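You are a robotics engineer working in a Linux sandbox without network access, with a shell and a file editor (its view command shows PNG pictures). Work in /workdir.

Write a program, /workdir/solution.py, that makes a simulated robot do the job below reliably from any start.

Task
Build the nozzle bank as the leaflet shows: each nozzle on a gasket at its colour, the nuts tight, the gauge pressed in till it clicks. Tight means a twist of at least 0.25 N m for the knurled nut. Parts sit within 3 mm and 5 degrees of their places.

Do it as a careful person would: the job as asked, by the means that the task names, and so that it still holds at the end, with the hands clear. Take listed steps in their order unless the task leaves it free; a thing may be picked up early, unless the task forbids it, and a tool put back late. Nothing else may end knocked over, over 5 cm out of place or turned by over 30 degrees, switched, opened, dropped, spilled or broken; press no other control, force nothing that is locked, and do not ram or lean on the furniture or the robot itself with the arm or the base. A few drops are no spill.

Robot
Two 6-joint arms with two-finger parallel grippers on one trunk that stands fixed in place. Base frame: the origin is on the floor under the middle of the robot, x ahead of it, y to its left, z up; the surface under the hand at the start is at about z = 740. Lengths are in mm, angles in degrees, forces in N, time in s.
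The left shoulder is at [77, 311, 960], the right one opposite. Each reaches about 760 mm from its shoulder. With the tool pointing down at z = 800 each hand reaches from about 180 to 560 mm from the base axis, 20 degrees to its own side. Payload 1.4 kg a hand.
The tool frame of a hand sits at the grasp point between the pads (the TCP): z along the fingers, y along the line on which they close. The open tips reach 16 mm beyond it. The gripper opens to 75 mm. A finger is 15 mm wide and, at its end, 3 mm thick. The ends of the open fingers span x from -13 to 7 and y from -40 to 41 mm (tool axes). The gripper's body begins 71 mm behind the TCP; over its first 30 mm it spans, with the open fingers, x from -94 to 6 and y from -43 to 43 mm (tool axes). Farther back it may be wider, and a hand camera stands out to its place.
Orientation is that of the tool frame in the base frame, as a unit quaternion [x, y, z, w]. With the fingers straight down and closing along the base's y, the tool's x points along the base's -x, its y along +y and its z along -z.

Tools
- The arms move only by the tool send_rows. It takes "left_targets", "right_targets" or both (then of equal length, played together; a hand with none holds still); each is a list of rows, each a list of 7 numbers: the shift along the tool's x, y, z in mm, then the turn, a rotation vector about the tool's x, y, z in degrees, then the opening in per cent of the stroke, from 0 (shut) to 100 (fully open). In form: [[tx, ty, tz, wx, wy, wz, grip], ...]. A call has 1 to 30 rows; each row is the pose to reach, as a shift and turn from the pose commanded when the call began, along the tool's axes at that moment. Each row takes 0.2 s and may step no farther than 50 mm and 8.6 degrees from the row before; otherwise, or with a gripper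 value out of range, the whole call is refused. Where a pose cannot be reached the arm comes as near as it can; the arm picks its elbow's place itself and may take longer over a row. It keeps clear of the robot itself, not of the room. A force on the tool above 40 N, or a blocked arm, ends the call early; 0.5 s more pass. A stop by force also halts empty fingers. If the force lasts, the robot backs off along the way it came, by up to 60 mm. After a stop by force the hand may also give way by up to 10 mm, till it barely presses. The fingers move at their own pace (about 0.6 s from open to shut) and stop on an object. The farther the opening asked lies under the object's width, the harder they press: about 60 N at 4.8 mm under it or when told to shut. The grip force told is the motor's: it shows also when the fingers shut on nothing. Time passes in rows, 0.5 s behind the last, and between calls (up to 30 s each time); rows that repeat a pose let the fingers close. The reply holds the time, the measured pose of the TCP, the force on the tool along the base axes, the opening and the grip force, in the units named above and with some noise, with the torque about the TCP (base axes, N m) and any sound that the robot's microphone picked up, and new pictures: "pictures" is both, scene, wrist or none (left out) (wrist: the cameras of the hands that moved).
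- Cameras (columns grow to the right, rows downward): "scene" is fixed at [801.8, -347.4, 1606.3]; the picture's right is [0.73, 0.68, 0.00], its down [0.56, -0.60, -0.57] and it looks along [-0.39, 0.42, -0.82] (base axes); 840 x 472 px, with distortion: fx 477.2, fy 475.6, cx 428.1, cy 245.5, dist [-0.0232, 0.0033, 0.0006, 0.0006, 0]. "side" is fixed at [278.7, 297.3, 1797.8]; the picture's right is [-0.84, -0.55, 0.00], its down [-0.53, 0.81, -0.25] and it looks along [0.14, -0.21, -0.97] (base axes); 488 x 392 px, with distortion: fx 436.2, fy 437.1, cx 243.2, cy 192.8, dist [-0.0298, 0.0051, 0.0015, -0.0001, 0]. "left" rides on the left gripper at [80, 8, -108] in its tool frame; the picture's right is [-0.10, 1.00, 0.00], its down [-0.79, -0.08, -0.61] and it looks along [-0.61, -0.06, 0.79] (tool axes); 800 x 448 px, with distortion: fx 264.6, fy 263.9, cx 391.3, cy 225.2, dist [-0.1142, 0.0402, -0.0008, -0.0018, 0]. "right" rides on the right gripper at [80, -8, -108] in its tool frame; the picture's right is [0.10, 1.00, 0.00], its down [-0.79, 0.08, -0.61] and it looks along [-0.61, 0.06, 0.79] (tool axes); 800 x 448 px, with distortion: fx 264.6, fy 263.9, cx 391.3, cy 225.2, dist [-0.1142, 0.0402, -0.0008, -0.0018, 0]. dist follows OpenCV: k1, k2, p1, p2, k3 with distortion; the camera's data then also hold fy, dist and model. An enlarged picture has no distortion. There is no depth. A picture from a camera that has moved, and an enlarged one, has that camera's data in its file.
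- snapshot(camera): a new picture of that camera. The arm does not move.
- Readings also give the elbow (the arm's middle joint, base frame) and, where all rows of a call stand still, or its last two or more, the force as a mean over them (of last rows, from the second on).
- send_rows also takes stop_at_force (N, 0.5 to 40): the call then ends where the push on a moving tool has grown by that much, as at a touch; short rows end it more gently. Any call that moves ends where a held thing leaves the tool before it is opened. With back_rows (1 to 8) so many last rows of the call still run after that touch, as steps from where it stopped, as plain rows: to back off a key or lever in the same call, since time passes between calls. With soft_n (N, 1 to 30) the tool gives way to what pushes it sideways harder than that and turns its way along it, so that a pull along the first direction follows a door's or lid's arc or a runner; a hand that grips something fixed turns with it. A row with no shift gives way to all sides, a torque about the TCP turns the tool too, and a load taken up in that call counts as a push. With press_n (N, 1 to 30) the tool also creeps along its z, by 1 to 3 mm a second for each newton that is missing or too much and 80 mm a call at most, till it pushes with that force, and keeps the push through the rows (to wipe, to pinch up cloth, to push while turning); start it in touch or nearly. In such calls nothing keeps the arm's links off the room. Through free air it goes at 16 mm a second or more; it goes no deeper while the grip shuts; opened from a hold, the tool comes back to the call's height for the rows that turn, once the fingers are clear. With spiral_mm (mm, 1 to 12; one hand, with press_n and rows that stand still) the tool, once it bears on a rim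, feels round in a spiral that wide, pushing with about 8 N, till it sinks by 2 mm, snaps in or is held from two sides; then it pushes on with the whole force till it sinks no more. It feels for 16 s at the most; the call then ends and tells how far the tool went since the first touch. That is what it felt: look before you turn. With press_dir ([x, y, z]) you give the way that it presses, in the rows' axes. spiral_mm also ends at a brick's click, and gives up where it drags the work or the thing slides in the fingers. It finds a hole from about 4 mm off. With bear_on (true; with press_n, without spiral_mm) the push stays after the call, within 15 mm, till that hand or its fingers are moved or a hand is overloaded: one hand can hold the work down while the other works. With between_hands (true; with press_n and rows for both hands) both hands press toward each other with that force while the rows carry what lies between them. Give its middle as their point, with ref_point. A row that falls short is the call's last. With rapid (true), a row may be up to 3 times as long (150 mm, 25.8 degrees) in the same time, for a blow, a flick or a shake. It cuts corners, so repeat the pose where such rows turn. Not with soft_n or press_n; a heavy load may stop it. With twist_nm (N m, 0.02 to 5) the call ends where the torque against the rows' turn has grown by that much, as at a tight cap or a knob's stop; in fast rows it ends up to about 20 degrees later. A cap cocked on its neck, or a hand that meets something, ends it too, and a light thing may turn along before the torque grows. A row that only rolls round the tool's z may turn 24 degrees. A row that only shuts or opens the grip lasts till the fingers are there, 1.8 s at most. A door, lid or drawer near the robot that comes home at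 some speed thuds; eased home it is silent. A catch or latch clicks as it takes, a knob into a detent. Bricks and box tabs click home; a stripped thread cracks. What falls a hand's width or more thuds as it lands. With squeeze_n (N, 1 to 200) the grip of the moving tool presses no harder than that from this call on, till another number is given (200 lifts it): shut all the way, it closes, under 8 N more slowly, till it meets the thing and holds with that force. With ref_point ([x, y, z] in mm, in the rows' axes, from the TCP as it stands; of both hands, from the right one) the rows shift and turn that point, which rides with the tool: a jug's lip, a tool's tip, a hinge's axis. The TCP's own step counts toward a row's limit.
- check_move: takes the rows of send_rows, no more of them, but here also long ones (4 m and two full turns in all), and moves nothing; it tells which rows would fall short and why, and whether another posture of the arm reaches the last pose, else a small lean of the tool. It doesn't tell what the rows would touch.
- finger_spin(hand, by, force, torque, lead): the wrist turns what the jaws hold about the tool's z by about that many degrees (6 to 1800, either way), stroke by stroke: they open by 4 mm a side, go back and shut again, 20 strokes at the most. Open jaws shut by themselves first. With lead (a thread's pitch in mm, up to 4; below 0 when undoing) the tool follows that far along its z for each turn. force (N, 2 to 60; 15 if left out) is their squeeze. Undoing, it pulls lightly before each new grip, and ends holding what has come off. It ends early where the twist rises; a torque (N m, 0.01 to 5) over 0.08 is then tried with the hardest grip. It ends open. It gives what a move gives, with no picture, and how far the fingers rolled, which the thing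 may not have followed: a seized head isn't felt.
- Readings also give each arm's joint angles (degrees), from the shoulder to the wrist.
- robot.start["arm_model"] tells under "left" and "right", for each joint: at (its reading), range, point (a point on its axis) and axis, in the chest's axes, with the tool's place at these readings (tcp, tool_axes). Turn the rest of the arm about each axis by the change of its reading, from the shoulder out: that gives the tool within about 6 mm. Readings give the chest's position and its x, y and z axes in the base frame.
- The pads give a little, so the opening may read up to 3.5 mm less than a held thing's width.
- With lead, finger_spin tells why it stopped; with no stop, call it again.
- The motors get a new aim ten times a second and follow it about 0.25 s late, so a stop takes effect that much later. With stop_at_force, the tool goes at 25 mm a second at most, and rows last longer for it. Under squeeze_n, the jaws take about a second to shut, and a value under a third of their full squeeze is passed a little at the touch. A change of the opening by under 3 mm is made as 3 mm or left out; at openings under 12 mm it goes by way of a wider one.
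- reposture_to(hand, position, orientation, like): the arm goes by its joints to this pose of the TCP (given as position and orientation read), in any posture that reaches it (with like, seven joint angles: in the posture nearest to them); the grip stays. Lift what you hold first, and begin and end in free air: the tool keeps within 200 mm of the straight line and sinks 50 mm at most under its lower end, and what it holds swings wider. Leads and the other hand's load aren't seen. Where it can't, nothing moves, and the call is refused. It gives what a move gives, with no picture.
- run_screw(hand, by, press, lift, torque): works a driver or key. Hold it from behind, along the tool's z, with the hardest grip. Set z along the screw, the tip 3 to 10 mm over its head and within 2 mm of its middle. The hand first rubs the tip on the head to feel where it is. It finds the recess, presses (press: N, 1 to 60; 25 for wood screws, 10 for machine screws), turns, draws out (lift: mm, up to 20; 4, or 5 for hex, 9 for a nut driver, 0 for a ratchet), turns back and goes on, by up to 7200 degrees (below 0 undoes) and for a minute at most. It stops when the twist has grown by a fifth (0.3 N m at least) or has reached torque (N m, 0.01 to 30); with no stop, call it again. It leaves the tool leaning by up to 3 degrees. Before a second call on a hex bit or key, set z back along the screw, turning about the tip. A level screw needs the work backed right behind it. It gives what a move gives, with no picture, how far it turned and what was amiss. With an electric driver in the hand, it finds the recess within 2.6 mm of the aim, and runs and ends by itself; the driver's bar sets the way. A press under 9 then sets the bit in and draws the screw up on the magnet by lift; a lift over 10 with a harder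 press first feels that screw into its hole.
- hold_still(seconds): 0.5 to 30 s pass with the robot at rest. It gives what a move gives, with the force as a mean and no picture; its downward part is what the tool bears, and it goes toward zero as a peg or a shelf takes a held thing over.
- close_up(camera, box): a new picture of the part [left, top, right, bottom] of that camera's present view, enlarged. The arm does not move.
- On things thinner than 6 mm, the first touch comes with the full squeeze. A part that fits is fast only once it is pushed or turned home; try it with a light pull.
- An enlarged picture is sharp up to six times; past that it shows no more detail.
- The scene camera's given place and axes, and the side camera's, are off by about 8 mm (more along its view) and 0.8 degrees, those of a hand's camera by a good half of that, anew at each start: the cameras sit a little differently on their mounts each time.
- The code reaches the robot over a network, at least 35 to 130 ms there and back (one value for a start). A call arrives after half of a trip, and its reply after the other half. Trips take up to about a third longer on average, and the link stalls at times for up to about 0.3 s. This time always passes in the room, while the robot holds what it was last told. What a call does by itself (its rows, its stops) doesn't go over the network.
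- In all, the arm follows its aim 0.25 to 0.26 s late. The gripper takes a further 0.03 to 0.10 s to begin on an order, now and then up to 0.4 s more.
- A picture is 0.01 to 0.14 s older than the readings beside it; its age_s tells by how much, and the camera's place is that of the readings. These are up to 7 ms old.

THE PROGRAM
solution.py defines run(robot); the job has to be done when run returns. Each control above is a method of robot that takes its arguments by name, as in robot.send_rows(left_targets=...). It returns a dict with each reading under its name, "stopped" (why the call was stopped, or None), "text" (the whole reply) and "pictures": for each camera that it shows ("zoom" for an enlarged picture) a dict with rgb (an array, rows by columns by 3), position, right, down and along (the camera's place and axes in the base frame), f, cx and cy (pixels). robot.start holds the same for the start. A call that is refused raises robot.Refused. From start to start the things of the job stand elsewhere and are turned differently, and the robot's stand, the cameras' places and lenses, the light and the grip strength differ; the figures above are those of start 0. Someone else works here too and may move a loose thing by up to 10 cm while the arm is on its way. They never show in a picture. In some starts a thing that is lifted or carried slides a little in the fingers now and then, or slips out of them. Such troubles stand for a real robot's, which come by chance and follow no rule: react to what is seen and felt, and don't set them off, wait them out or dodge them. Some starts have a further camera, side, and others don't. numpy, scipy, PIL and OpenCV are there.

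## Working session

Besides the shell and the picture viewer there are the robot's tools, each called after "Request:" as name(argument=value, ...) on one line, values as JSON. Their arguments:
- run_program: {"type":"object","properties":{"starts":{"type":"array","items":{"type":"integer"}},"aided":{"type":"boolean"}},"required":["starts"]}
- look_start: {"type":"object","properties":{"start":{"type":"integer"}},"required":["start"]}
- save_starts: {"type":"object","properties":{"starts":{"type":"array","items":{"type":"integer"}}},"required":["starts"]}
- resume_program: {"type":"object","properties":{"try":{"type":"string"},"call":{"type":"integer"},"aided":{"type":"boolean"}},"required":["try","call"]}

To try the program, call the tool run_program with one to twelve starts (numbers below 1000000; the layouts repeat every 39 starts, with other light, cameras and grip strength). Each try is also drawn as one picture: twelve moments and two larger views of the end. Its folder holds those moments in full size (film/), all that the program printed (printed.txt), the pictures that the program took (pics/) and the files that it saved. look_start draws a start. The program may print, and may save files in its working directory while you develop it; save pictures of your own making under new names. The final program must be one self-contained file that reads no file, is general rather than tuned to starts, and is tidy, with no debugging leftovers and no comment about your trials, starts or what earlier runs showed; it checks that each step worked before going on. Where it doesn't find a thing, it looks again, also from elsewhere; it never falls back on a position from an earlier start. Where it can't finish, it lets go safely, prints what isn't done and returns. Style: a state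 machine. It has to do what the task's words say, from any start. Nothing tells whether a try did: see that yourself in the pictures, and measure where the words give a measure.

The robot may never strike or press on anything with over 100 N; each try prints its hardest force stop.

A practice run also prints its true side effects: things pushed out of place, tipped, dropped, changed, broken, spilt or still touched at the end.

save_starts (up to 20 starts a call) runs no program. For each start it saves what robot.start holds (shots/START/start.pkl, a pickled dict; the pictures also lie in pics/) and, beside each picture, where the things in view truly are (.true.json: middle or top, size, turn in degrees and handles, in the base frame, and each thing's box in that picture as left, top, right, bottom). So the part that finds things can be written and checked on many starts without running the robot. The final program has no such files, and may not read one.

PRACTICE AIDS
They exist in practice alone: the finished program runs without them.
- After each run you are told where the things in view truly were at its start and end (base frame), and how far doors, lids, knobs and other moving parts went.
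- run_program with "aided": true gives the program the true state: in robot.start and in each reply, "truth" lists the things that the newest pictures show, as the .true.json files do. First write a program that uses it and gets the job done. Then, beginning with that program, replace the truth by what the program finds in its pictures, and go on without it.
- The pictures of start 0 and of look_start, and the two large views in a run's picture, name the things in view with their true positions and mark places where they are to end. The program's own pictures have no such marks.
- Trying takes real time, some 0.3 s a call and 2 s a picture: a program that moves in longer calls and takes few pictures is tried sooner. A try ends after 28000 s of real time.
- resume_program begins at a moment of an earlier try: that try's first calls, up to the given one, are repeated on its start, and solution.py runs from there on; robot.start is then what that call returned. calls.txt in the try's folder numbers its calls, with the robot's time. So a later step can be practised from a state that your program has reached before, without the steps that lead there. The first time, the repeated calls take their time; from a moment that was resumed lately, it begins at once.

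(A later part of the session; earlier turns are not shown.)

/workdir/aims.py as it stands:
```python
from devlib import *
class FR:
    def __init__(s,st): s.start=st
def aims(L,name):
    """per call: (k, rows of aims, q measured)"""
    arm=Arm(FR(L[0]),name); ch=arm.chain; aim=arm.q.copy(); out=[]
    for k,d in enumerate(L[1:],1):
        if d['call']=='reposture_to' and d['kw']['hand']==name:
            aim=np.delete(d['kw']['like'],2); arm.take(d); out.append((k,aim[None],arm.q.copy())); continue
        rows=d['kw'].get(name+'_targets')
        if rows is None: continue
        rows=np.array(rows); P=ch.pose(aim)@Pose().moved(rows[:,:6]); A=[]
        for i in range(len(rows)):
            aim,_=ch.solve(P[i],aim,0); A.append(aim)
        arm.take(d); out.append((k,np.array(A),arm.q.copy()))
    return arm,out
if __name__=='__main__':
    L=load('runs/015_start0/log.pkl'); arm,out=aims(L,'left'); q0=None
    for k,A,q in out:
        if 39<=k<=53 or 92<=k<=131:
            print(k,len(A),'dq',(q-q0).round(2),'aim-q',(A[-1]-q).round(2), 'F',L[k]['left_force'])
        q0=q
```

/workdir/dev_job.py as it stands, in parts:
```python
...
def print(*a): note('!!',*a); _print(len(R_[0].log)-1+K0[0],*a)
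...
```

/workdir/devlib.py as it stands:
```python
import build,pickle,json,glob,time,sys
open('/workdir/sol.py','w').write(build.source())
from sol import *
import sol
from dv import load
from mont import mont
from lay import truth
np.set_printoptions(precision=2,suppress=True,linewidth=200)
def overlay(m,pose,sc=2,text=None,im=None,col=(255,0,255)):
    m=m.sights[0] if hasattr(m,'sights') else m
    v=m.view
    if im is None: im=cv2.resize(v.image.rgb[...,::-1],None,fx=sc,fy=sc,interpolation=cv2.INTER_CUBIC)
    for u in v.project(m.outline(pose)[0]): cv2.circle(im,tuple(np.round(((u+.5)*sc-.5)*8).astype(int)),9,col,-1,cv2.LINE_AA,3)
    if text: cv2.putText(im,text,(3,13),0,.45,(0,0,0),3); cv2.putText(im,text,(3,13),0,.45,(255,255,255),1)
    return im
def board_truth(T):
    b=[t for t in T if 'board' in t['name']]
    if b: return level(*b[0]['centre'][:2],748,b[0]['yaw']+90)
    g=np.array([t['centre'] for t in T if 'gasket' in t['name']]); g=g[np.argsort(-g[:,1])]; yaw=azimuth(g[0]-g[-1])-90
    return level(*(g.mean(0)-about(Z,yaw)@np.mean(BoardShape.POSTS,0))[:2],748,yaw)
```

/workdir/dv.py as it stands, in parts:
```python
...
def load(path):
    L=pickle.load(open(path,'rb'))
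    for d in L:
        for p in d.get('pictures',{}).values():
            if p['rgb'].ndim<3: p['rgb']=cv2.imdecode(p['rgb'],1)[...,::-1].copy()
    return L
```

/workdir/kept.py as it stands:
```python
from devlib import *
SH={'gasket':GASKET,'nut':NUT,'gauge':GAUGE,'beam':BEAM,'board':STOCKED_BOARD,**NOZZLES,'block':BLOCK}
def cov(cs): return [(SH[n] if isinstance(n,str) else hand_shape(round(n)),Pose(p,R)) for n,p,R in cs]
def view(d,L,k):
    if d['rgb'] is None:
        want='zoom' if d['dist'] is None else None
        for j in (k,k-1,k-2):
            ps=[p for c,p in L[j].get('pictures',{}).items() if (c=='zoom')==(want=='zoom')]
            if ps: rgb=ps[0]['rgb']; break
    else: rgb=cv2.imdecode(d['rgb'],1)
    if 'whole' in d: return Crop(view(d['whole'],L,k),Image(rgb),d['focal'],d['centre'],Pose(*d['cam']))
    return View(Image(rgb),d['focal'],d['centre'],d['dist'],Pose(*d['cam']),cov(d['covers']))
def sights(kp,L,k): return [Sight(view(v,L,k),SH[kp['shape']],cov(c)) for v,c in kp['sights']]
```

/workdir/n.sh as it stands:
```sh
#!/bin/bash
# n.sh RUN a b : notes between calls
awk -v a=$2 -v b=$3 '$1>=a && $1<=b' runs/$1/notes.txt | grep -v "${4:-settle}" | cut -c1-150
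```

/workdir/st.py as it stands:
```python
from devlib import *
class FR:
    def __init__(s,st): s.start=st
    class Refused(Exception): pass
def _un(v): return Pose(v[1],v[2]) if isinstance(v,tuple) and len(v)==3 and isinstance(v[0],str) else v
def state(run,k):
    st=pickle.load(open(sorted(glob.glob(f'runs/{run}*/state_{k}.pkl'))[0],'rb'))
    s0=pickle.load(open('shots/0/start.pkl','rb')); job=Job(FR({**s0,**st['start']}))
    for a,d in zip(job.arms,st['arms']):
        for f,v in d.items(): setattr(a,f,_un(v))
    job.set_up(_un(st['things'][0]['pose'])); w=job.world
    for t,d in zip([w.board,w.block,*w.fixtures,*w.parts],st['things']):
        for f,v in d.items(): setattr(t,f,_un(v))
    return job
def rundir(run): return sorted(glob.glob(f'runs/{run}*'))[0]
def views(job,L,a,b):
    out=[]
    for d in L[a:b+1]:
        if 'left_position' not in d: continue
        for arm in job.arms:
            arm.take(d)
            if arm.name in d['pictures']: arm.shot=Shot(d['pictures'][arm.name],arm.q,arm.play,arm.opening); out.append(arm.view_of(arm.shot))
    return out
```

```bash
cd /workdir; ./n.sh 023_start3 195 560 | cut -c1-130
```

```text
195   height 53.7
195   insert blue True [ 0.  -0.4 -0. ]
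199   fit block 0.59 0.68 [-0.9  0.5 -0.1 -0.  -0.1 -0. ]
199   fit blue 0.62 1.00 [ 0.2 -0.   1.2 -0.3 -1.1  0. ]
199   sits blue nozzle blue True False
199 PICK yellow nozzle
201   fit yellow 0.58 1.00 [ 1.3 -0.1  0.1 -0.3 -0.3  0. ]
204   round left yellow nozzle 0 [0.2 0.8 0.7]
205   shut 19.7 16.2
206 FIT yellow nozzle
207 !! Setback: the left arm was stopped: stopped in row 8 (left hand): the held thing left the tool; the commanded pose is now th
207 RECOVER yellow nozzle
210 SURVEY 
243   fit beam 0.57 0.54 [-11.8  -0.9   1.4   0.   -0.    0.3]
243   fit block 0.64 0.75 [-0.1 -6.5  0.2  0.2  0.   0.9]
243   fit block 0.64 0.75 [-0.4 -6.4  0.2  0.3  0.4  0.9]
243   fit block 0.64 0.75 [0.3 0.5 0.  0.2 0.  0.1]
243   fit block 0.64 0.75 [ 0.   0.6 -0.   0.4  0.5  0.1]
243   missing [] [9, 9]
243 INSPECT yellow nozzle
247   fit block 0.60 0.69 [ 0.9 -1.  -0.1 -0.2 -0.1  0.2]
247   fit gasket 0.56 0.92 [ 0.1 -0.3 -1.   0.6  0.2  0. ]
247   sits gasket yellow True False
250   fit block 0.57 0.68 [-0.2 -0.2 -0.3 -0.1  0.  -0.1]
250   fit blue 0.57 1.00 [ 0.3  0.   1.  -0.2 -1.4 -0. ]
250   sits blue nozzle blue True False
253   fit block 0.60 0.68 [-0.   0.1  0.8  0.2  0.  -0.1]
253   fit green 0.56 1.00 [ 0.3  0.1  0.7 -0.4 -1.5  0. ]
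253   sits green nozzle green True False
256   fit block 0.61 0.68 [0.  0.9 0.4 0.2 0.  0.1]
256   fit red 0.57 0.92 [ 0.6  0.  -0.4 -0.6 -1.7  0. ]
256   sits red nozzle red True False
256 PICK yellow nozzle
258   fit yellow 0.00 1.00 [-0.  0.  0.  0.  0. -0.]
258 !! Setback: the yellow nozzle is not where it was
258 RECOVER yellow nozzle
260 SURVEY 
297   fit beam 0.53 0.77 [-13.5  -0.6  -0.8   0.   -0.    0.2]
297   fit block 0.62 0.78 [-0.1 -2.5 -1.2 -0.1 -0.   0.9]
297   fit block 0.61 0.78 [ 0.  -2.4 -1.2 -0.2 -0.2  1. ]
297   fit block 0.61 0.77 [-0.7 -1.6 -2.1 -0.3  0.   0. ]
297   fit block 0.62 0.78 [-0.5 -1.8 -2.3 -0.4 -0.4  0. ]
297   missing [] [9, 9]
297 INSPECT yellow nozzle
301   fit block 0.61 0.67 [ 0.7  0.9  1.4  0.1 -0.1  0.1]
301   fit gasket 0.55 0.92 [ 0.  -0.3 -0.9  0.9  0.6 -0. ]
301   sits gasket yellow True False
304   fit block 0.58 0.69 [ 0.3 -0.2 -0.3 -0.1  0.  -0.2]
304   fit blue 0.59 1.00 [ 0.4  0.   0.7 -0.2 -1.4 -0. ]
304   sits blue nozzle blue True False
307   fit block 0.60 0.68 [-0.2  0.3  0.8  0.1  0.  -0.1]
307   fit green 0.56 1.00 [ 0.3  0.1  0.8 -0.5 -1.6  0. ]
307   sits green nozzle green True False
310   fit block 0.61 0.68 [0.1 0.1 0.6 0.1 0.  0.2]
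310   fit red 0.56 0.95 [ 0.5  0.2 -0.1 -0.5 -1.7 -0. ]
310   sits red nozzle red True False
310 PICK yellow nozzle
312   fit yellow 0.56 1.00 [ 0.5  0.6  0.4  0.2 -0.1 -0. ]
316   round left yellow nozzle 0 [-0.2 -0.2  1.6]
317   shut 19.3 17.8
318 FIT yellow nozzle
321   fit yellow 0.47 1.00 [-0.5  0.1 -0.9  0.2 -0.5 -0. ]
321   fit block 0.59 0.59 [ 0.   0.6 -0.9 -0.1  0.   0.2]
324   height 54.4
324   insert yellow True [-0.3  0.1  0.7]
328   fit block 0.60 0.63 [-0.7 -0.   0.5  0.   0.1 -0.2]
328   fit yellow 0.54 1.00 [ 0.1  0.1  1.  -0.5 -0.8 -0. ]
328   sits yellow nozzle yellow True False
328 PICK nut
330   fit nut 0.59 1.00 [ 1.7 -2.6  4.  -1.5 -7.   0. ]
335   round left nut 10 [-0.3 -2.4 -1.6]
336   shut 40.7 21.0
339 !! Setback: the nut does not come up
339 RECOVER nut
341 SURVEY 
378   fit beam 0.51 0.61 [-11.8  -0.7   1.2   0.   -0.    0.3]
378   fit block 0.70 0.63 [-0.2  2.1  0.7 -0.   0.   0.9]
378   fit block 0.71 0.63 [-0.7  2.2  0.8  0.   0.6  0.9]
378   fit block 0.73 0.64 [-0.2  0.  -0.   0.   0.   0. ]
378   fit block 0.73 0.64 [-0.5  0.  -0.   0.1  0.3  0. ]
378   missing [] [9, 9]
378 INSPECT nut
382   fit block 0.62 0.61 [ 0.7 -0.9 -0.6 -0.1  0.2  0. ]
382   fit yellow 0.54 1.00 [ 0.5  0.2  1.2 -0.6 -1.7 -0. ]
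382   sits yellow nozzle yellow True False
385   fit block 0.60 0.63 [-0.3  0.   0.1 -0.1  0.1 -0. ]
385   fit blue 0.56 1.00 [ 0.4 -0.   0.4 -0.3 -1.7  0. ]
385   sits blue nozzle blue True False
388   fit block 0.62 0.63 [ 0.3  0.   0.6  0.1 -0.1 -0.1]
388   fit green 0.55 1.00 [ 0.3  0.1  0.4 -0.4 -1.9  0. ]
388   sits green nozzle green True False
391   fit block 0.60 0.61 [-0.1  0.7  0.2  0.2 -0.1 -0. ]
391   fit red 0.57 0.97 [ 0.4  0.1 -0.  -0.6 -2.  -0. ]
391   sits red nozzle red True False
391 PICK nut
393   fit nut 0.59 1.00 [-0.8 -1.2  2.8  3.7 -3.2 -0. ]
398   round left nut 11 [ 1.  -2.7 -1.6]
399   shut 40.3 23.3
402 !! Setback: the nut does not come up
402 RECOVER nut
404 SURVEY 
437   fit beam 0.60 0.54 [-11.7  -0.9   1.5   0.   -0.    0.3]
437   fit block 0.68 0.66 [ 2.7  8.6  0.3  0.2 -0.   1. ]
437   fit block 0.68 0.66 [ 2.9  8.7  0.2  0.2 -0.2  1. ]
437   fit block 0.67 0.66 [-0.9  0.6 -0.5  0.  -0.   0.2]
437   fit block 0.67 0.66 [-1.   0.6 -0.6  0.1  0.   0.2]
437   missing [] [9, 9]
437 INSPECT nut
441   fit block 0.59 0.61 [ 0.7 -1.2 -0.3 -0.3  0.2 -0. ]
441   fit yellow 0.53 1.00 [ 0.4  0.2  1.2 -0.6 -1.4 -0. ]
441   sits yellow nozzle yellow True False
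444   fit block 0.59 0.63 [ 0.1 -0.6  0.5 -0.3 -0.2 -0. ]
444   fit blue 0.57 1.00 [ 0.4 -0.   0.4 -0.1 -1.4  0. ]
444   sits blue nozzle blue True False
447   fit block 0.62 0.63 [ 0.3  0.5  0.4  0.2 -0.1 -0.1]
447   fit green 0.56 1.00 [ 0.3  0.1  0.7 -0.2 -1.6  0. ]
447   sits green nozzle green True False
450   fit block 0.61 0.61 [-0.1  0.5  0.3  0.2  0.   0.1]
450   fit red 0.55 1.00 [ 0.5  0.2  0.1 -0.3 -1.6  0. ]
450   sits red nozzle red True False
450 PICK nut
452   fit nut 0.67 1.00 [ 4.2 -5.7  1.3 -0.6 -1.4  0. ]
452 !! Setback: the left arm does not reach that far
452 RECOVER nut
454 SURVEY 
491   fit beam 0.52 0.76 [-13.8  -0.5  -1.4   0.   -0.    0.2]
491   fit block 0.60 0.74 [ 0.4 -2.3 -1.2  0.   0.   0.8]
491   fit block 0.60 0.74 [ 0.2 -2.3 -1.3  0.   0.2  0.8]
491   fit block 0.60 0.74 [-0.3 -1.3 -2.4 -0.1  0.  -0.1]
491   fit block 0.60 0.74 [-0.4 -1.1 -2.1 -0.1  0.4 -0.1]
491   missing [] [9, 9]
491 INSPECT nut
495   fit block 0.60 0.61 [ 0.3  0.6  1.2 -0.   0.1  0.2]
495   fit yellow 0.53 1.00 [ 0.5  0.3  1.5 -0.6 -1.5 -0. ]
495   sits yellow nozzle yellow True False
498   fit block 0.58 0.62 [-0.1  0.1  0.1 -0.1  0.  -0.1]
498   fit blue 0.57 1.00 [ 0.4 -0.   0.8 -0.3 -1.6  0. ]
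498   sits blue nozzle blue True False
501   fit block 0.60 0.63 [-0.1 -0.2  0.5  0.1 -0.  -0.1]
501   fit green 0.56 1.00 [ 0.3  0.1  0.7 -0.3 -1.6  0. ]
501   sits green nozzle green True False
504   fit block 0.62 0.61 [ 0.4  0.6  0.4  0.2 -0.1  0.1]
504   fit red 0.56 0.96 [ 0.5  0.2 -0.1 -0.4 -1.7 -0. ]
504   sits red nozzle red True False
504 PICK nut
506   fit nut 0.15 1.00 [-15.6  10.9   0.6  -0.   -0.8  -0. ]
506 !! Setback: the nut is not where it was
506 RECOVER nut
508 FINISH nut
509 !! Not done: put on the nut at the red port; put on the nut at the green port; put on the nut at the blue port; put on the nut
```

```bash
cd /workdir; cat calls.py t28.py; python3 calls.py 023_start3:left:335:339 023_start3:left:398:402; ./n.sh 023_start7 655 665;  ./n.sh 023_start9 464 473; python3 t28.py 023_start3 nut | cut -c1-200 | tail -12;  python3 t28.py 023_start3 gauge | cut -c1-200 | tail
```

```text
import pickle,sys,numpy as np
from devlib import *
from aims import aims
def dump(run,name,a,b):
    L=pickle.load(open(sorted(glob.glob(f'runs/{run}*'))[0]+'/log.pkl','rb'))
    for d in L: d.setdefault('pictures',{})
    arm,out=aims([d for d in L],name)
    np.set_printoptions(precision=1)
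    for k,A,q in out:
        if a<=k<=b:
            d=L[k]; print(k,len(A),'q',q,'aim-q',A[-1]-q,'p',d[name+'_position'],'F',d[name+'_force'],'M',d[name+'_moment'],'w',d[name+'_grip_width'],(d['stopped'] or '')[:50],d.get('heard') or '')
if __name__=='__main__':
    for s in sys.argv[1:]:
        run,name,a,b=s.split(':'); print('==',s); dump(run,name,int(a),int(b))
import sys,pickle,numpy as np
from st import rundir
run,name=sys.argv[1:3]
L=pickle.load(open(rundir(run)+'/log.pkl','rb')); last={}
for k,d in enumerate(L):
    t=d.get('truth')
    if not t: continue
    items=[]
    if isinstance(t,dict):
        for c,v in t.items(): items+= v if isinstance(v,list) else v.get('things',[])
    else: items=t
    for it in items:
        if name in it.get('name',''):
            s={a:b for a,b in it.items() if a not in('box','boxes','box_px','in')}
            p=np.array(it.get('centre'))
            if it['name'] not in last or np.abs(p-last[it['name']]).max()>1.5: print(k,str(s)[:200])
            last[it['name']]=p
== 023_start3:left:335:339
335 5 q [54.2 67.3 50.5 50.8 90.9 97.7] aim-q [ 0.1  1.2 -1.1 -0.2  0.2 -0.3] p [354.8, -179.2, 765.3] F [-4.7, 7.6, 0.8] M [0.03, 0.02, 0.0] w 65.3  
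336 3 q [54.2 67.7 49.7 51.  90.9 97.4] aim-q [ 0.1  0.8 -0.3 -0.4  0.2 -0. ] p [356.2, -180.8, 765.5] F [-1.1, 1.0, 1.7] M [0.06, 0.02, 0.06] w 40.7  
337 6 q [54.3 67.7 48.5 54.8 91.  97.4] aim-q [ 0.2 -2.  -0.8 -0.   0.1  0.1] p [350.5, -173.4, 769.1] F [-0.2, 0.8, -3.9] M [-0.08, -0.02, -0.01] w 40.3  
338 3 q [54.3 67.5 49.8 51.5 90.9 97.5] aim-q [ 0.3  1.1  0.6 -1.1  0.2  0.2] p [354.4, -179.7, 766.3] F [-0.4, 0.9, 2.6] M [0.13, 0.03, -0.05] w 40.1  
339 3 q [54.3 67.5 49.8 51.1 91.  97.5] aim-q [ 0.2  1.1  0.6 -0.8  0.1  0.2] p [355.0, -180.7, 766.3] F [0.5, 0.7, 1.8] M [0.08, 0.08, -0.04] w 53.1  
== 023_start3:left:398:402
398 5 q [ 54.5  77.7  28.2  69.   92.  102.5] aim-q [ 0.1  1.1 -0.5 -0.5  0.  -0.2] p [355.2, -178.3, 766.9] F [-1.5, 2.6, 1.9] M [0.04, 0.05, 0.01] w 65.9  
399 3 q [ 54.6  77.5  28.8  68.1  92.  102.5] aim-q [ 0.   1.3 -1.1  0.4  0.  -0.1] p [355.8, -180.1, 766.1] F [-1.2, 3.4, 2.3] M [0.02, 0.03, 0.01] w 40.3  
400 6 q [ 54.5  78.7  25.8  73.2  92.1 102.4] aim-q [ 0.1 -0.8 -0.6 -0.1  0.1  0.1] p [349.3, -169.5, 767.8] F [2.9, -4.8, -2.0] M [0.01, 0.07, 0.04] w 40.3  
401 4 q [ 54.6  75.9  31.9  67.4  92.  102.5] aim-q [ 0.1  1.1 -1.1 -0.3  0.1  0.2] p [352.8, -175.4, 766.3] F [-2.1, 4.1, 1.4] M [-0.01, -0.05, 0.06] w 40.3  
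402 3 q [ 54.5  76.   31.8  67.4  92.  102.5] aim-q [ 0.1  1.  -1.  -0.2  0.1  0.2] p [353.3, -175.8, 766.3] F [-1.9, 3.9, 0.0] M [0.02, 0.07, 0.03] w 53.3  
658   round right nut 18 [-1.4  0.7  0.8]
659   shut 40.8 23.2
662 !! Setback: the nut does not come up
662 RECOVER nut
664 SURVEY 
467   round right nut 30 [-2.1  0.3 -0.6]
468   shut 40.6 22.1
471 !! Setback: the nut does not come up
471 RECOVER nut
473 SURVEY 
507 {'name': 'knurled nut', 'centre': [341.0, -183.0, 750.0], 'size': [41.0, 41.0, 21.0], 'yaw': -167.0, 'tilt': 0, 'foot_top_z': [740.0, 761.0]}
507 {'name': 'knurled nut', 'centre': [181.0, -196.0, 750.0], 'size': [41.0, 41.0, 21.0], 'yaw': 138.0, 'tilt': 0, 'foot_top_z': [740.0, 761.0]}
507 {'name': 'knurled nut', 'centre': [472.0, -197.0, 758.0], 'size': [41.0, 41.0, 21.0], 'yaw': -90.0, 'tilt': 0, 'foot_top_z': [748.0, 769.0]}
507 {'name': 'knurled nut', 'centre': [489.0, -289.0, 758.0], 'size': [41.0, 41.0, 21.0], 'yaw': -14.0, 'tilt': 0, 'foot_top_z': [748.0, 769.0]}
508 {'name': 'knurled nut', 'centre': [341.0, -183.0, 750.0], 'size': [41.0, 41.0, 21.0], 'yaw': -167.0, 'tilt': 0, 'foot_top_z': [740.0, 761.0]}
508 {'name': 'knurled nut', 'centre': [181.0, -196.0, 750.0], 'size': [41.0, 41.0, 21.0], 'yaw': 138.0, 'tilt': 0, 'foot_top_z': [740.0, 761.0]}
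508 {'name': 'knurled nut', 'centre': [472.0, -197.0, 758.0], 'size': [41.0, 41.0, 21.0], 'yaw': -90.0, 'tilt': 0, 'foot_top_z': [748.0, 769.0]}
508 {'name': 'knurled nut', 'centre': [489.0, -289.0, 758.0], 'size': [41.0, 41.0, 21.0], 'yaw': -14.0, 'tilt': 0, 'foot_top_z': [748.0, 769.0]}
509 {'name': 'knurled nut', 'centre': [341.0, -183.0, 750.0], 'size': [41.0, 41.0, 21.0], 'yaw': -167.0, 'tilt': 0, 'foot_top_z': [740.0, 761.0]}
509 {'name': 'knurled nut', 'centre': [181.0, -196.0, 750.0], 'size': [41.0, 41.0, 21.0], 'yaw': 138.0, 'tilt': 0, 'foot_top_z': [740.0, 761.0]}
509 {'name': 'knurled nut', 'centre': [472.0, -197.0, 758.0], 'size': [41.0, 41.0, 21.0], 'yaw': -90.0, 'tilt': 0, 'foot_top_z': [748.0, 769.0]}
509 {'name': 'knurled nut', 'centre': [489.0, -289.0, 758.0], 'size': [41.0, 41.0, 21.0], 'yaw': -14.0, 'tilt': 0, 'foot_top_z': [748.0, 769.0]}
0 {'name': 'vacuum gauge', 'centre': [299.0, -124.0, 759.0], 'size': [41.0, 41.0, 38.0], 'yaw': 111.0, 'tilt': 0, 'foot_top_z': [740.0, 778.0]}
331 {'name': 'vacuum gauge', 'centre': [288.0, -113.0, 754.0], 'size': [41.0, 41.0, 38.0], 'yaw': 99.0, 'tilt': 53, 'foot_top_z': [721.0, 787.0]}
```

```bash
cd /workdir; cat > t28.py <<'E'
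import sys,pickle,numpy as np
from st import rundir
run,name=sys.argv[1:3]; a,b=map(int,sys.argv[3:5]) if len(sys.argv)>3 else (0,9999)
L=pickle.load(open(rundir(run)+'/log.pkl','rb')); known=[]
for k,d in enumerate(L):
    for it in d.get('truth') or []:
        if name in it.get('name',''):
            p=np.r_[it['centre'],it['tilt']/3]
            if not any(n==it['name'] and np.abs(p-q).max()<1.5 for n,q in known):
                known.append((it['name'],p))
                if a<=k<=b: print(k,it['name'],it['centre'],'yaw',it['yaw'],'tilt',it['tilt'])
E
./n.sh 023_start28 350 560 'settle\|fit block\|sits\|fit beam' | cut -c1-130; python3 t28.py 023_start28 nozzle 0 600
```

```text
351   fit yellow 0.54 1.00 [ 0.4 -1.5 -0.3 -0.4 -1.1 -0. ]
354   round left yellow nozzle 0 [-0.1 -0.3  0.5]
355   shut 19.5 17.5
356 FIT yellow nozzle
359   fit yellow 0.49 1.00 [-1.   0.  -0.7  0.3 -1.7 -0. ]
363   height 54.5
363   insert yellow True [ 0.4 -0.1  0.8]
367   fit yellow 0.55 1.00 [-0.6  0.1  1.5  0.7 -0.2 -0. ]
367 PICK blue nozzle
369   fit blue 0.29 1.00 [-0.6 -1.7 -0.4 -0.4 -0.   1.5]
369 !! Setback: the blue nozzle is not where it was
369 RECOVER blue nozzle
371 SURVEY 
408   missing [] [8, 8]
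408 INSPECT blue nozzle
412   fit yellow 0.52 1.00 [ 0.3 -0.1  1.6  0.2 -1.8 -0. ]
415   fit gasket 0.54 0.93 [-0.1  0.2  1.5 -1.9  0.7 -0. ]
419   fit gasket 0.63 0.92 [ 0.1  0.4 -0.5 -0.   0.2  0. ]
422   fit gasket 0.68 0.92 [ 0.4  0.1 -0.2  0.3  0.5  0. ]
422 PICK blue nozzle
425   fit blue 0.44 1.00 [-2.1 -0.8 -0.5  0.5  0.   0.5]
432   round left blue nozzle 32 [0.6 2.2 3.8]
433   shut 19.8 18.3
434 SET_DOWN blue nozzle
435 !! Setback: the left arm was stopped: stopped in row 5 (left hand): the held thing left the tool; the commanded pose is now th
435 RECOVER blue nozzle
438 SURVEY 
475   missing [] [8, 8]
475 INSPECT blue nozzle
479   fit yellow 0.53 1.00 [ 0.2 -0.1  1.5  0.3 -1.8  0. ]
482   fit gasket 0.55 0.92 [ 0.1  0.2  1.1 -1.6  0.8 -0. ]
486   fit gasket 0.63 0.92 [ 0.1  0.4 -0.2 -0.   0.1  0. ]
489   fit gasket 0.68 0.92 [ 0.4  0.1 -0.3  0.1  0.3  0. ]
489 PICK blue nozzle
492   fit blue 0.37 1.00 [-1.3  1.7 -3.5  2.2  2.7  0.5]
492 !! Setback: the blue nozzle is not where it was
492 RECOVER blue nozzle
494 SURVEY 
531   missing [] [8, 8]
531 INSPECT blue nozzle
535   fit yellow 0.52 1.00 [-0.7  0.3  0.8  0.9  0.5 -0. ]
538   fit gasket 0.56 0.92 [ 0.   0.2  1.3 -1.7  0.8 -0. ]
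542   fit gasket 0.65 0.92 [ 0.1  0.4 -0.4  0.1  0.3  0. ]
545   fit gasket 0.68 0.92 [ 0.4  0.1 -0.2  0.1  0.3 -0. ]
545 PICK blue nozzle
548   fit blue 0.42 1.00 [ 0.4  0.4 -2.4  1.3  1.4 -0.5]
548 !! Setback: the blue nozzle is not where it was
548 RECOVER blue nozzle
550 FINISH blue nozzle
551 !! Not done: put on the blue nozzle at the blue port; put on the green nozzle at the green port; put on the red nozzle at the 
0 yellow nozzle [560.0, 290.0, 769.0] yaw -90.0 tilt 0
0 blue nozzle [482.0, 445.0, 752.0] yaw 158.0 tilt 97
0 green nozzle [343.0, 220.0, 761.0] yaw 148.0 tilt 0
0 red nozzle [523.0, 334.0, 769.0] yaw -165.0 tilt 0
2 nozzle bank board [618.0, 55.0, 754.0] yaw -90.0 tilt 0
83 yellow nozzle [559.0, 289.0, 785.0] yaw -90.0 tilt 1
84 yellow nozzle [425.0, 295.0, 785.0] yaw 10.0 tilt 1
86 yellow nozzle [424.0, 295.0, 761.0] yaw 10.0 tilt 1
112 red nozzle [525.0, 334.0, 788.0] yaw -165.0 tilt 0
113 red nozzle [382.0, 385.0, 787.0] yaw -136.0 tilt 0
115 red nozzle [379.0, 385.0, 761.0] yaw -135.0 tilt 2
329 nozzle bank leaflet [892.0, 26.0, 873.0] yaw -90.0 tilt 0
356 yellow nozzle [422.0, 295.0, 778.0] yaw 10.0 tilt 0
357 yellow nozzle [307.0, 66.0, 835.0] yaw -54.0 tilt 0
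360 yellow nozzle [310.0, 64.0, 823.0] yaw -54.0 tilt 1
362 yellow nozzle [310.0, 65.0, 825.0] yaw -54.0 tilt 1
363 yellow nozzle [309.0, 64.0, 815.0] yaw -54.0 tilt 1
433 blue nozzle [484.0, 444.0, 752.0] yaw 155.0 tilt 97
434 blue nozzle [483.0, 445.0, 766.0] yaw 154.0 tilt 97
435 blue nozzle [511.0, 422.0, 757.0] yaw 41.0 tilt 84
```

```bash
cd /workdir; cat kp.py; python3 kp.py 023_start28:369:blue 023_start28:425:blue 023_start28:492:blue 023_start28:548:blue 023_start3:258:yellow 023_start3:330:nut; ./n.sh 023_start9 318 323;  ./n.sh 023_start11 172 178; ./n.sh 023_start7 584 590
```

```text
"""kp.py RUN:k[:shape] ... overlays of kept fits"""
from kept import *
def over(run,ks,shape=None,cache={}):
    if run not in cache: cache.clear(); cache[run]=load(sorted(glob.glob(f'runs/{run}*'))[0]+'/log.pkl')
    L=cache[run]; out=[]
    for k in ks:
        for kp in L[k].get('keep',[]):
            if (shape and kp['shape']!=shape) or (not shape and kp['shape']=='block'): continue
            s=sights(kp,L,k)[-1]; n=s.view.image.size[0]
            out.append(overlay(s,Pose(*kp['pose']),400/n if n<500 else 1,f"{run[:3]}/{run[9:]} {k} {kp['shape']} {kp['score']:.2f}"))
    return out
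if __name__=='__main__':
    ims=[]
    for a in sys.argv[1:]:
        run,ks,*sh=a.split(':'); ims+=over(run,map(int,ks.split(',')),*sh)
    mont(ims,3 if len(ims)>4 else 2,'v/a.png')
320   fit block 0.67 0.85 [-1.6  0.2  0.6 -0.1  0.3 -0. ]
320   fit yellow 0.56 1.00 [ 0.   0.1  1.8  0.4 -1.2  0. ]
320   sits yellow nozzle yellow True False
320 PICK blue nozzle
322   fit blue 0.00 1.00 [-0.  0. -0. -0. -0.  0.]
322 !! Setback: the blue nozzle is not where it was
322 RECOVER blue nozzle
174   fit block 0.62 0.86 [-1.7  0.5  0.3 -0.   0.   0. ]
174   fit gasket 0.56 0.92 [ 0.2 -0.3 -0.3 -0.   0.5  0. ]
174   sits gasket red True False
174 PICK yellow nozzle
177   fit yellow 0.00 1.00 [ 0.5  0.1  0.  -0.   0.   0. ]
177 !! Setback: the yellow nozzle is not where it was
177 RECOVER yellow nozzle
587   fit block 0.71 0.63 [-1.4  0.6  0.5  0.1  0.   0.1]
587   fit nut 0.65 0.84 [-0.3  0.5  5.5  0.2 -1.5 -0. ]
587   sits nut blue True False
587   fit blue 0.58 0.66 [-0.2  0.6  2.1 -0.2 -0.5  0. ]
587   sits blue nozzle blue True False
587 PICK nut
589   fit nut 0.00 1.00 [-0.1 -0.1 -0.  -0.   0.   0. ]
589 !! Setback: the nut is not where it was
589 RECOVER nut
```

View /workdir/v/a.png

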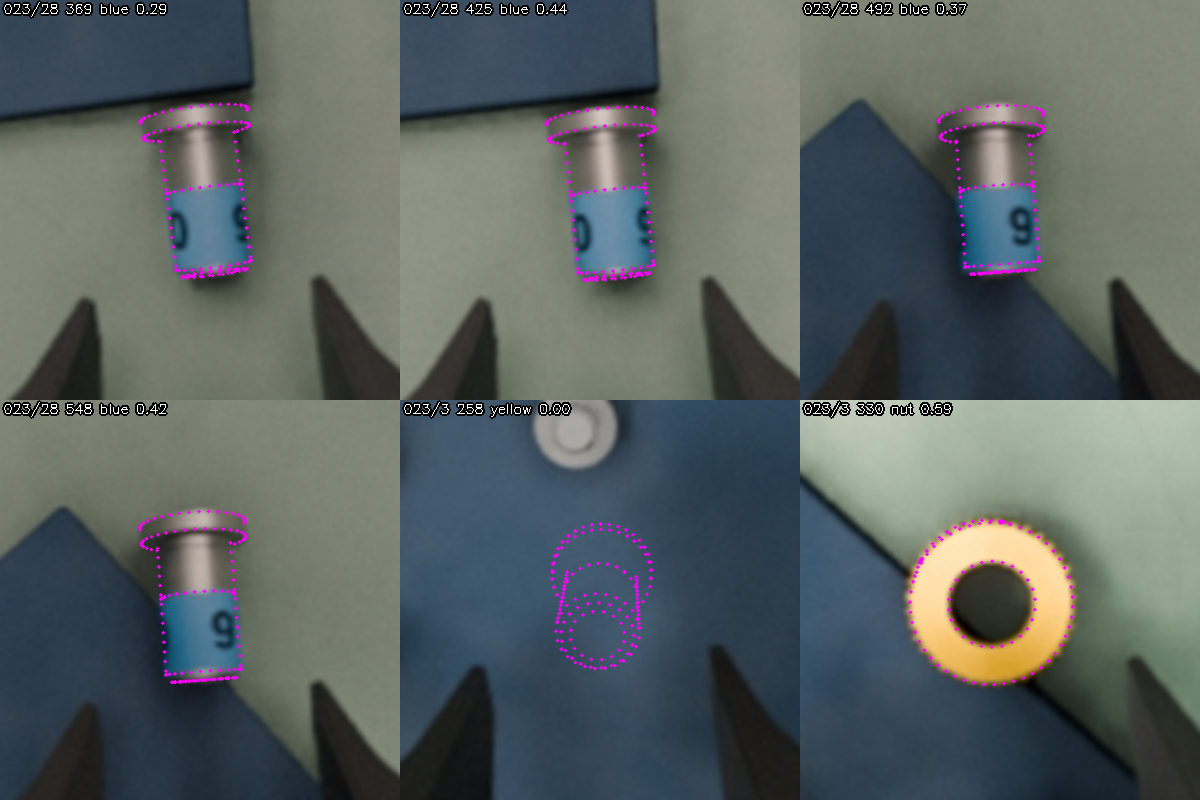

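```bash
cd /workdir; cat src/c_vision.py
```

```text
# ---------------------------------------------------------------------------- vision

DIRECTIONS = 8
COLOURS = ("yellow", "red", "green", "blue", "pale", "grey", "dark")


def ramp(values, low, high):
    return np.clip((values - low) / (high - low), 0, 1)


def sample(image, pixels):
    pixels = pixels.astype(np.float32)
    return cv2.remap(image, pixels[..., 0], pixels[..., 1], cv2.INTER_LINEAR, borderMode=cv2.BORDER_REPLICATE)


class Image:
    """Pixels, with the maps of edges and colours that are drawn from them."""

    def __init__(self, rgb):
        self.rgb = np.ascontiguousarray(rgb)
        self.size = np.array(rgb.shape[1::-1])

    @cached_property
    def lab(self):
        lab = cv2.cvtColor(self.rgb.astype(np.float32) / 255, cv2.COLOR_RGB2Lab)
        return cv2.GaussianBlur(lab, (0, 0), 0.7)

    @property
    def chroma(self):
        """Logarithms of red and of blue against green, which shadows leave alone."""
        logs = np.log(cv2.GaussianBlur(self.rgb.astype(np.float32), (0, 0), 0.7) + 10)
        return logs[..., 0] - logs[..., 1], logs[..., 2] - logs[..., 1]

    def colours(self):
        (red, blue), light = self.chroma, self.lab[..., 0]
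        bluish = np.maximum(ramp(red, -0.5, -0.7), ramp(red, -0.12, -0.22) * ramp(light, 48, 58))
        return {"yellow": ramp(blue, -0.15, -0.35) * ramp(red, -0.2, -0.08) * ramp(red + 0.25 * blue, 0.35, 0.2),
                "red": ramp(red + 0.25 * blue, 0.2, 0.4),
                "green": ramp(red, -0.17, -0.3) * ramp(blue, -0.14, -0.25),
                "blue": bluish * ramp(blue, 0, 0.08),
                "pale": ramp(light, 35, 55) * ramp(np.hypot(red, blue), 0.25, 0.12),
                "grey": ramp(light, 16, 26) * ramp(np.hypot(red, blue), 0.4, 0.28),
                "dark": ramp(light, 28, 16)}

    @cached_property
    def maps(self):
        """One map per edge direction, then one per colour, all from 0 to 255."""
        gx, gy = (cv2.Sobel(self.lab, -1, dx, 1 - dx) / 8 for dx in (1, 0))
        xx, xy, yy = (gx * gx).sum(2), (gx * gy).sum(2), (gy * gy).sum(2)
        normals = heading(np.arange(DIRECTIONS) * 180 / DIRECTIONS).astype(np.float32)
        slopes = np.sqrt(abs(np.array([xx * c * c + 2 * xy * c * s + yy * s * s for c, s, _ in normals])))
        edges = np.minimum(slopes / 4, 1) * (slopes >= 0.9 * slopes.max(0))
        return np.array([(255 * m).astype(np.uint8) for m in (*edges, *map(self.colours().get, COLOURS))])

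    def colour(self, name):
        return self.maps[DIRECTIONS + COLOURS.index(name)] / 255

    def spread(self, width):
        """The maps, smeared over so many pixels."""
        kernel = np.ones((width | 1, width | 1), np.uint8)
        return np.array([cv2.GaussianBlur(cv2.dilate(m, kernel) if k < DIRECTIONS else m, (0, 0), 0.3 + width / 2)
                         for k, m in enumerate(self.maps)])


class View:
    """An image with its lens, the camera's pose, and the things that stand in its way."""

    def __init__(self, image, focal, centre, distortion, camera, covers=()):
        self.image, self.focal, self.centre, self.distortion = image, focal, centre, distortion
        self.camera, self.covers = camera, list(covers)

    @classmethod
    def of(cls, picture, camera=None, covers=()):
        if camera is None:
            axes = np.array([picture["right"], picture["down"], picture["along"]]).T
            camera = Pose(picture["position"], turn(turn_vector(axes)))
        focal = np.array([picture["f"], picture.get("fy", picture["f"])])
        centre = np.array([picture["cx"], picture["cy"]])
        return cls(Image(picture["rgb"]), focal, centre, picture.get("dist"), camera, covers)

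    def within(self, frame):
        """The same view, told in another frame."""
        back = frame.inverse()
        covers = [(shape, back @ pose) for shape, pose in self.covers]
        return View(self.image, self.focal, self.centre, self.distortion, back @ self.camera, covers)

    def project(self, points):
        local = (points - self.camera.p) @ self.camera.R
        flat = local[..., :2] / np.maximum(local[..., 2:], 1)
        if self.distortion is not None:
            k1, k2, p1, p2 = self.distortion[:4]
            a, b = flat[..., 0], flat[..., 1]
            r2 = a * a + b * b
            radial = 1 + r2 * (k1 + k2 * r2) + 2 * (p1 * b + p2 * a)
            flat = np.stack([a * radial + p2 * r2, b * radial + p1 * r2], -1)
        return flat * self.focal + self.centre

    def scale(self, point):
        """Pixels per mm at a point."""
        return self.focal[0] / norm(point - self.camera.p)

    def shows(self, points, covers=()):
        pixels = self.project(points)
        shown = ((pixels > 3) & (pixels < self.image.size - 4)).all(-1)
        shown &= angle(points - self.camera.p, self.camera.axis) < 63
        for shape, pose in [*self.covers, *covers]:
            back = pose.inverse()
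            shown[shown] = ~shape.hides(back(points[shown]), back(self.camera.p))
        return shown

    def plan(self, xs, ys, z):
        """The picture laid flat on a level plane, with the mask of what it shows."""
        points = grid(xs, ys, [z])
        pixels = self.project(points).reshape(len(xs), len(ys), 2)
        return Image(sample(self.image.rgb, pixels)), self.shows(points).reshape(len(xs), len(ys))

    def crop(self, point, radius, finest=3.0):
        """A small view without distortion that looks straight at a point."""
        scale = min(self.scale(point) * 1.3, finest)
        half, focal = int(radius * scale) + 6, scale * norm(point - self.camera.p)
        camera = Pose(self.camera.p, swing(self.camera.axis, point - self.camera.p) @ self.camera.R)
        steps = np.arange(-half, half + 1)
        rays = camera(grid(steps, steps, [focal])[:, [1, 0, 2]] / scale).reshape(len(steps), len(steps), 3)
        blur = max(0.4 * self.scale(point) / scale, 0.1)
        rgb = sample(cv2.GaussianBlur(self.image.rgb, (0, 0), blur), self.project(rays))
        return Crop(self, Image(rgb), np.array([focal, focal]), np.array([half, half]), camera)


class Crop(View):
    def __init__(self, whole, image, focal, centre, camera):
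        super().__init__(image, focal, centre, None, camera)
        self.whole = whole

    def shows(self, points, covers=()):
        return super().shows(points) & self.whole.shows(points, covers)


class Fit:
    """A pose found in pictures; score is the share of the shape that they bear out."""

    def __init__(self, pose, score=0.0, shown=0.0, information=None):
        self.pose, self.score, self.shown, self.information = pose, score, shown, information


class Sight:
    """A shape as one view shows it."""

    def __init__(self, view, shape, covers=()):
        self.view, self.shape, self.covers = view, shape, covers

    def outline(self, pose):
        """Edge points that show, their normals in the picture, and their share of all."""
        points, tangents = self.shape.edges(pose.inverse()(self.view.camera.p))
        points, tangents = pose(points), tangents @ pose.R.T
        shown = self.view.shows(points, self.covers)
        points, tangents = points[shown], tangents[shown]
        along = unit(self.view.project(points + 0.01 * tangents) - self.view.project(points))
        return points, along[:, ::-1] * [1, -1], shown.mean()

    def patches(self, pose):
        """Coloured points that show, and the maps they belong to."""
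        eye, points, layers = pose.inverse()(self.view.camera.p), [np.zeros((0, 3))], []
        for colour, patch in self.shape.patches.items():
            facing = angle(self.shape.outward(patch), eye - patch) < 70
            patch = pose(patch[facing & ~self.shape.hides(patch, eye)])
            points.append(patch[self.view.shows(patch, self.covers)])
            layers += [DIRECTIONS + COLOURS.index(colour)] * len(points[-1])
        return np.vstack(points), np.array(layers, int)

    def features(self, pose):
        """Points of edges and patches, their maps and their weights."""
        points, normals, _ = self.outline(pose)
        layers = np.round(azimuth(normals) * DIRECTIONS / 180).astype(int) % DIRECTIONS
        kinds = [(p[::1 + len(p) // 150], k[::1 + len(p) // 150], weight)
                 for p, k, weight in ((points, layers, 0.65), (*self.patches(pose), 0.35))]
        weights = [np.full(len(p), weight / max(len(p), 12)) for p, _, weight in kinds]
        return np.vstack([k[0] for k in kinds]), np.concatenate([k[1] for k in kinds]), np.concatenate(weights)

    def read(self, maps, points, layers):
        pixels = np.clip(self.view.project(points).round(), 0, self.view.image.size - 1).astype(int)
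        return maps[layers, pixels[..., 1], pixels[..., 0]] / 255

    def colours(self, pose):
        return self.read(self.view.image.maps, *self.patches(pose))

    def nearest_edges(self, pixels, normals, window):
        """Along each normal: the offset of the likeliest edge, and its strength."""
        offsets = np.arange(-window - 1, window + 1.01, 0.5)
        rays = pixels[:, None] + offsets[:, None] * normals[:, None]
        along = (normals[:, ::-1] * [1, -1])[:, None]
        profile = sum(sample(self.view.image.lab, rays + k * along) for k in (-1, 0, 1)) / 3
        slope = norm(profile[:, 2:] - profile[:, :-2])
        before, here, after, offsets = slope[:, :-2], slope[:, 1:-1], slope[:, 2:], offsets[2:-2]
        merit = np.sqrt(here) * np.exp(-0.5 * (offsets / (0.6 * window)) ** 2) * (here >= before) * (here > after)
        pick = np.arange(len(pixels)), merit.argmax(1)
        bend = np.minimum(before[pick] - 2 * here[pick] + after[pick], -1e-6)
        fine = np.clip(0.5 * (before[pick] - after[pick]) / bend, -0.5, 0.5)
        return offsets[pick[1]] + 0.5 * fine, here[pick] * (merit[pick] > 0)

    def equations(self, pose, pivot, window):
        """Per edge point: how a step moves it across its edge, how far off it is, and its weight."""
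        points, normals, shown = self.outline(pose)
        if len(points) < 8:
            return np.zeros((0, 6)), np.zeros(0), np.zeros(0), shown
        pixels = self.view.project(points)
        offsets, strength = self.nearest_edges(pixels, normals, window)
        nudged = Pose().moved(np.eye(6) * 0.01, pivot)(points)
        slopes = ((self.view.project(nudged) - pixels) * normals).sum(2).T / 0.01
        return slopes, offsets, ramp(strength, 0.7, 4), shown


class Matcher:
    """Lays a shape over its sights. Spreads are six deviations: shifts, then turns about the pivot."""

    def __init__(self, sights, pivot=None):
        self.sights, self.fixed_pivot = sights, pivot
        self.random = np.random.default_rng(0)

    def pivot(self, pose):
        return pose(self.sights[0].shape.middle) if self.fixed_pivot is None else self.fixed_pivot

    def search(self, guesses, spread, tries, keep):
        """The most likely poses about the guesses, by random search from coarse to fine."""
        runs = [(0, guess, [s.features(guess) for s in self.sights], np.zeros((1, 6))) for guess in guesses]
        runs = [run for run in runs if len(run[2][0][0]) > 10]
        if not runs:
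            return []
        points, view = runs[0][2][0][0], self.sights[0].view
        trial = Pose().moved(self.random.normal(size=(30, 6)) * spread, self.pivot(runs[0][1]))
        scatter = np.median(norm(view.project(trial(points)) - view.project(points)))
        widths = [w for w in (11, 7, 4, 2) if w < scatter / 2.2] + [1]
        for stage, width in enumerate(widths):
            share = 1.0 if stage == 0 else min(0.6, 1.2 * widths[stage - 1] / scatter)
            scored, spread_maps = [], [sight.view.image.spread(width) for sight in self.sights]
            for _, guess, features, best in runs:
                steps = best[self.random.integers(len(best), size=tries)]
                steps = np.vstack([best, steps + self.random.normal(size=(tries, 6)) * spread * share])
                moves = Pose().moved(steps, self.pivot(guess))
                scores = np.mean([sight.read(maps, moves(points), layers) @ weights for sight, maps,
                                  (points, layers, weights) in zip(self.sights, spread_maps, features)], 0)
                scores -= 0.004 * ((steps / np.maximum(spread, 1e-3)) ** 2).sum(1)
                scored.append((scores.max(), guess, features, steps[np.argsort(-scores)[:10]]))
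            runs = sorted(scored, key=lambda run: -run[0])[:keep if stage else 2 * keep]
        return [(guess.moved(best[0], self.pivot(guess)), guess) for _, guess, _, best in runs[:keep]]

    def refine(self, pose, prior, spread, windows=(4, 3, 2, 2)):
        """Pulls the pose onto the edges, held to the prior within the spread."""
        hold = np.diag(1 / np.maximum(spread, 1e-3) ** 2)
        for window in windows:
            pivot = self.pivot(pose)
            *columns, shown = zip(*(sight.equations(pose, pivot, window) for sight in self.sights))
            slopes, offsets, weights = map(np.concatenate, columns)
            if not len(offsets):
                return Fit(pose)
            drift = np.r_[pivot - (prior @ pose.inverse())(pivot), pose.minus(prior)[3:]]
            step, trust = np.zeros(6), 6 * min(1, 50 * len(self.sights) / len(offsets))
            for _ in range(5):
                robust = weights / (1 + ((offsets - slopes @ step) / (0.25 * window)) ** 2)
                information = trust * (slopes.T * robust) @ slopes
                step = np.linalg.solve(information + hold, trust * slopes.T @ (robust * offsets) - hold @ drift)
            pose = pose.moved(step, pivot)
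        score = (weights * np.exp(-0.5 * ((offsets - slopes @ step) / 0.8) ** 2)).sum() / (len(offsets) + 12)
        colours = np.concatenate([sight.colours(pose) for sight in self.sights])
        if len(colours) > 3:
            score *= 0.3 + 0.7 * ramp(colours.mean(), 0, 0.6)
        return Fit(pose, score, max(shown), information)

    def find(self, guesses, spread, tries=400, keep=2):
        spread = np.array(spread, float)
        fits = [self.refine(pose, guess, spread) for pose, guess in self.search(guesses, spread, tries, keep)]
        return best_of(fits, guesses[0])


def best_of(fits, otherwise=None):
    return max(fits, key=lambda fit: fit.score, default=Fit(otherwise))


def find_board(view):
    """The board's pose from a fixed camera: a blue rectangle on the pale table."""
    cell, xs, ys = 4, np.arange(100, 1050, 4), np.arange(-700, 750, 4)
    image, shown = view.plan(xs, ys, BOARD_Z)
    (red, blue), light = image.chroma, image.lab[..., 0]
    evidence = ramp(blue - red, 0.2, 0.35) * (blue > 0.05) - (blue - red < 0.15) * ramp(light, 30, 45) * (red < 0)
    evidence, half = (evidence * shown).astype(np.float32), 105
    cells, best = grid(*[np.arange(-half, half + 1) * cell] * 2, [0]), (-np.inf, None)
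    for yaw in range(-24, 25, 2):
        outside = (abs(cells @ about(Z, yaw)) - BoardShape.HALF).max(1).reshape(2 * half + 1, -1)
        pattern = np.where(outside <= 0, 1, -1.0 * (outside < 40)).astype(np.float32)
        match = cv2.filter2D(evidence, -1, pattern, borderType=cv2.BORDER_CONSTANT)
        i, j = np.unravel_index(match.argmax(), match.shape)
        if match[i, j] > best[0]:
            best = match[i, j], level(xs[i], ys[j], BOARD_Z, yaw)
    return Matcher([Sight(view, STOCKED_BOARD)]).find([best[1]], [8, 8, 4, 0.4, 0.4, 1.2], 1500, 1)
```

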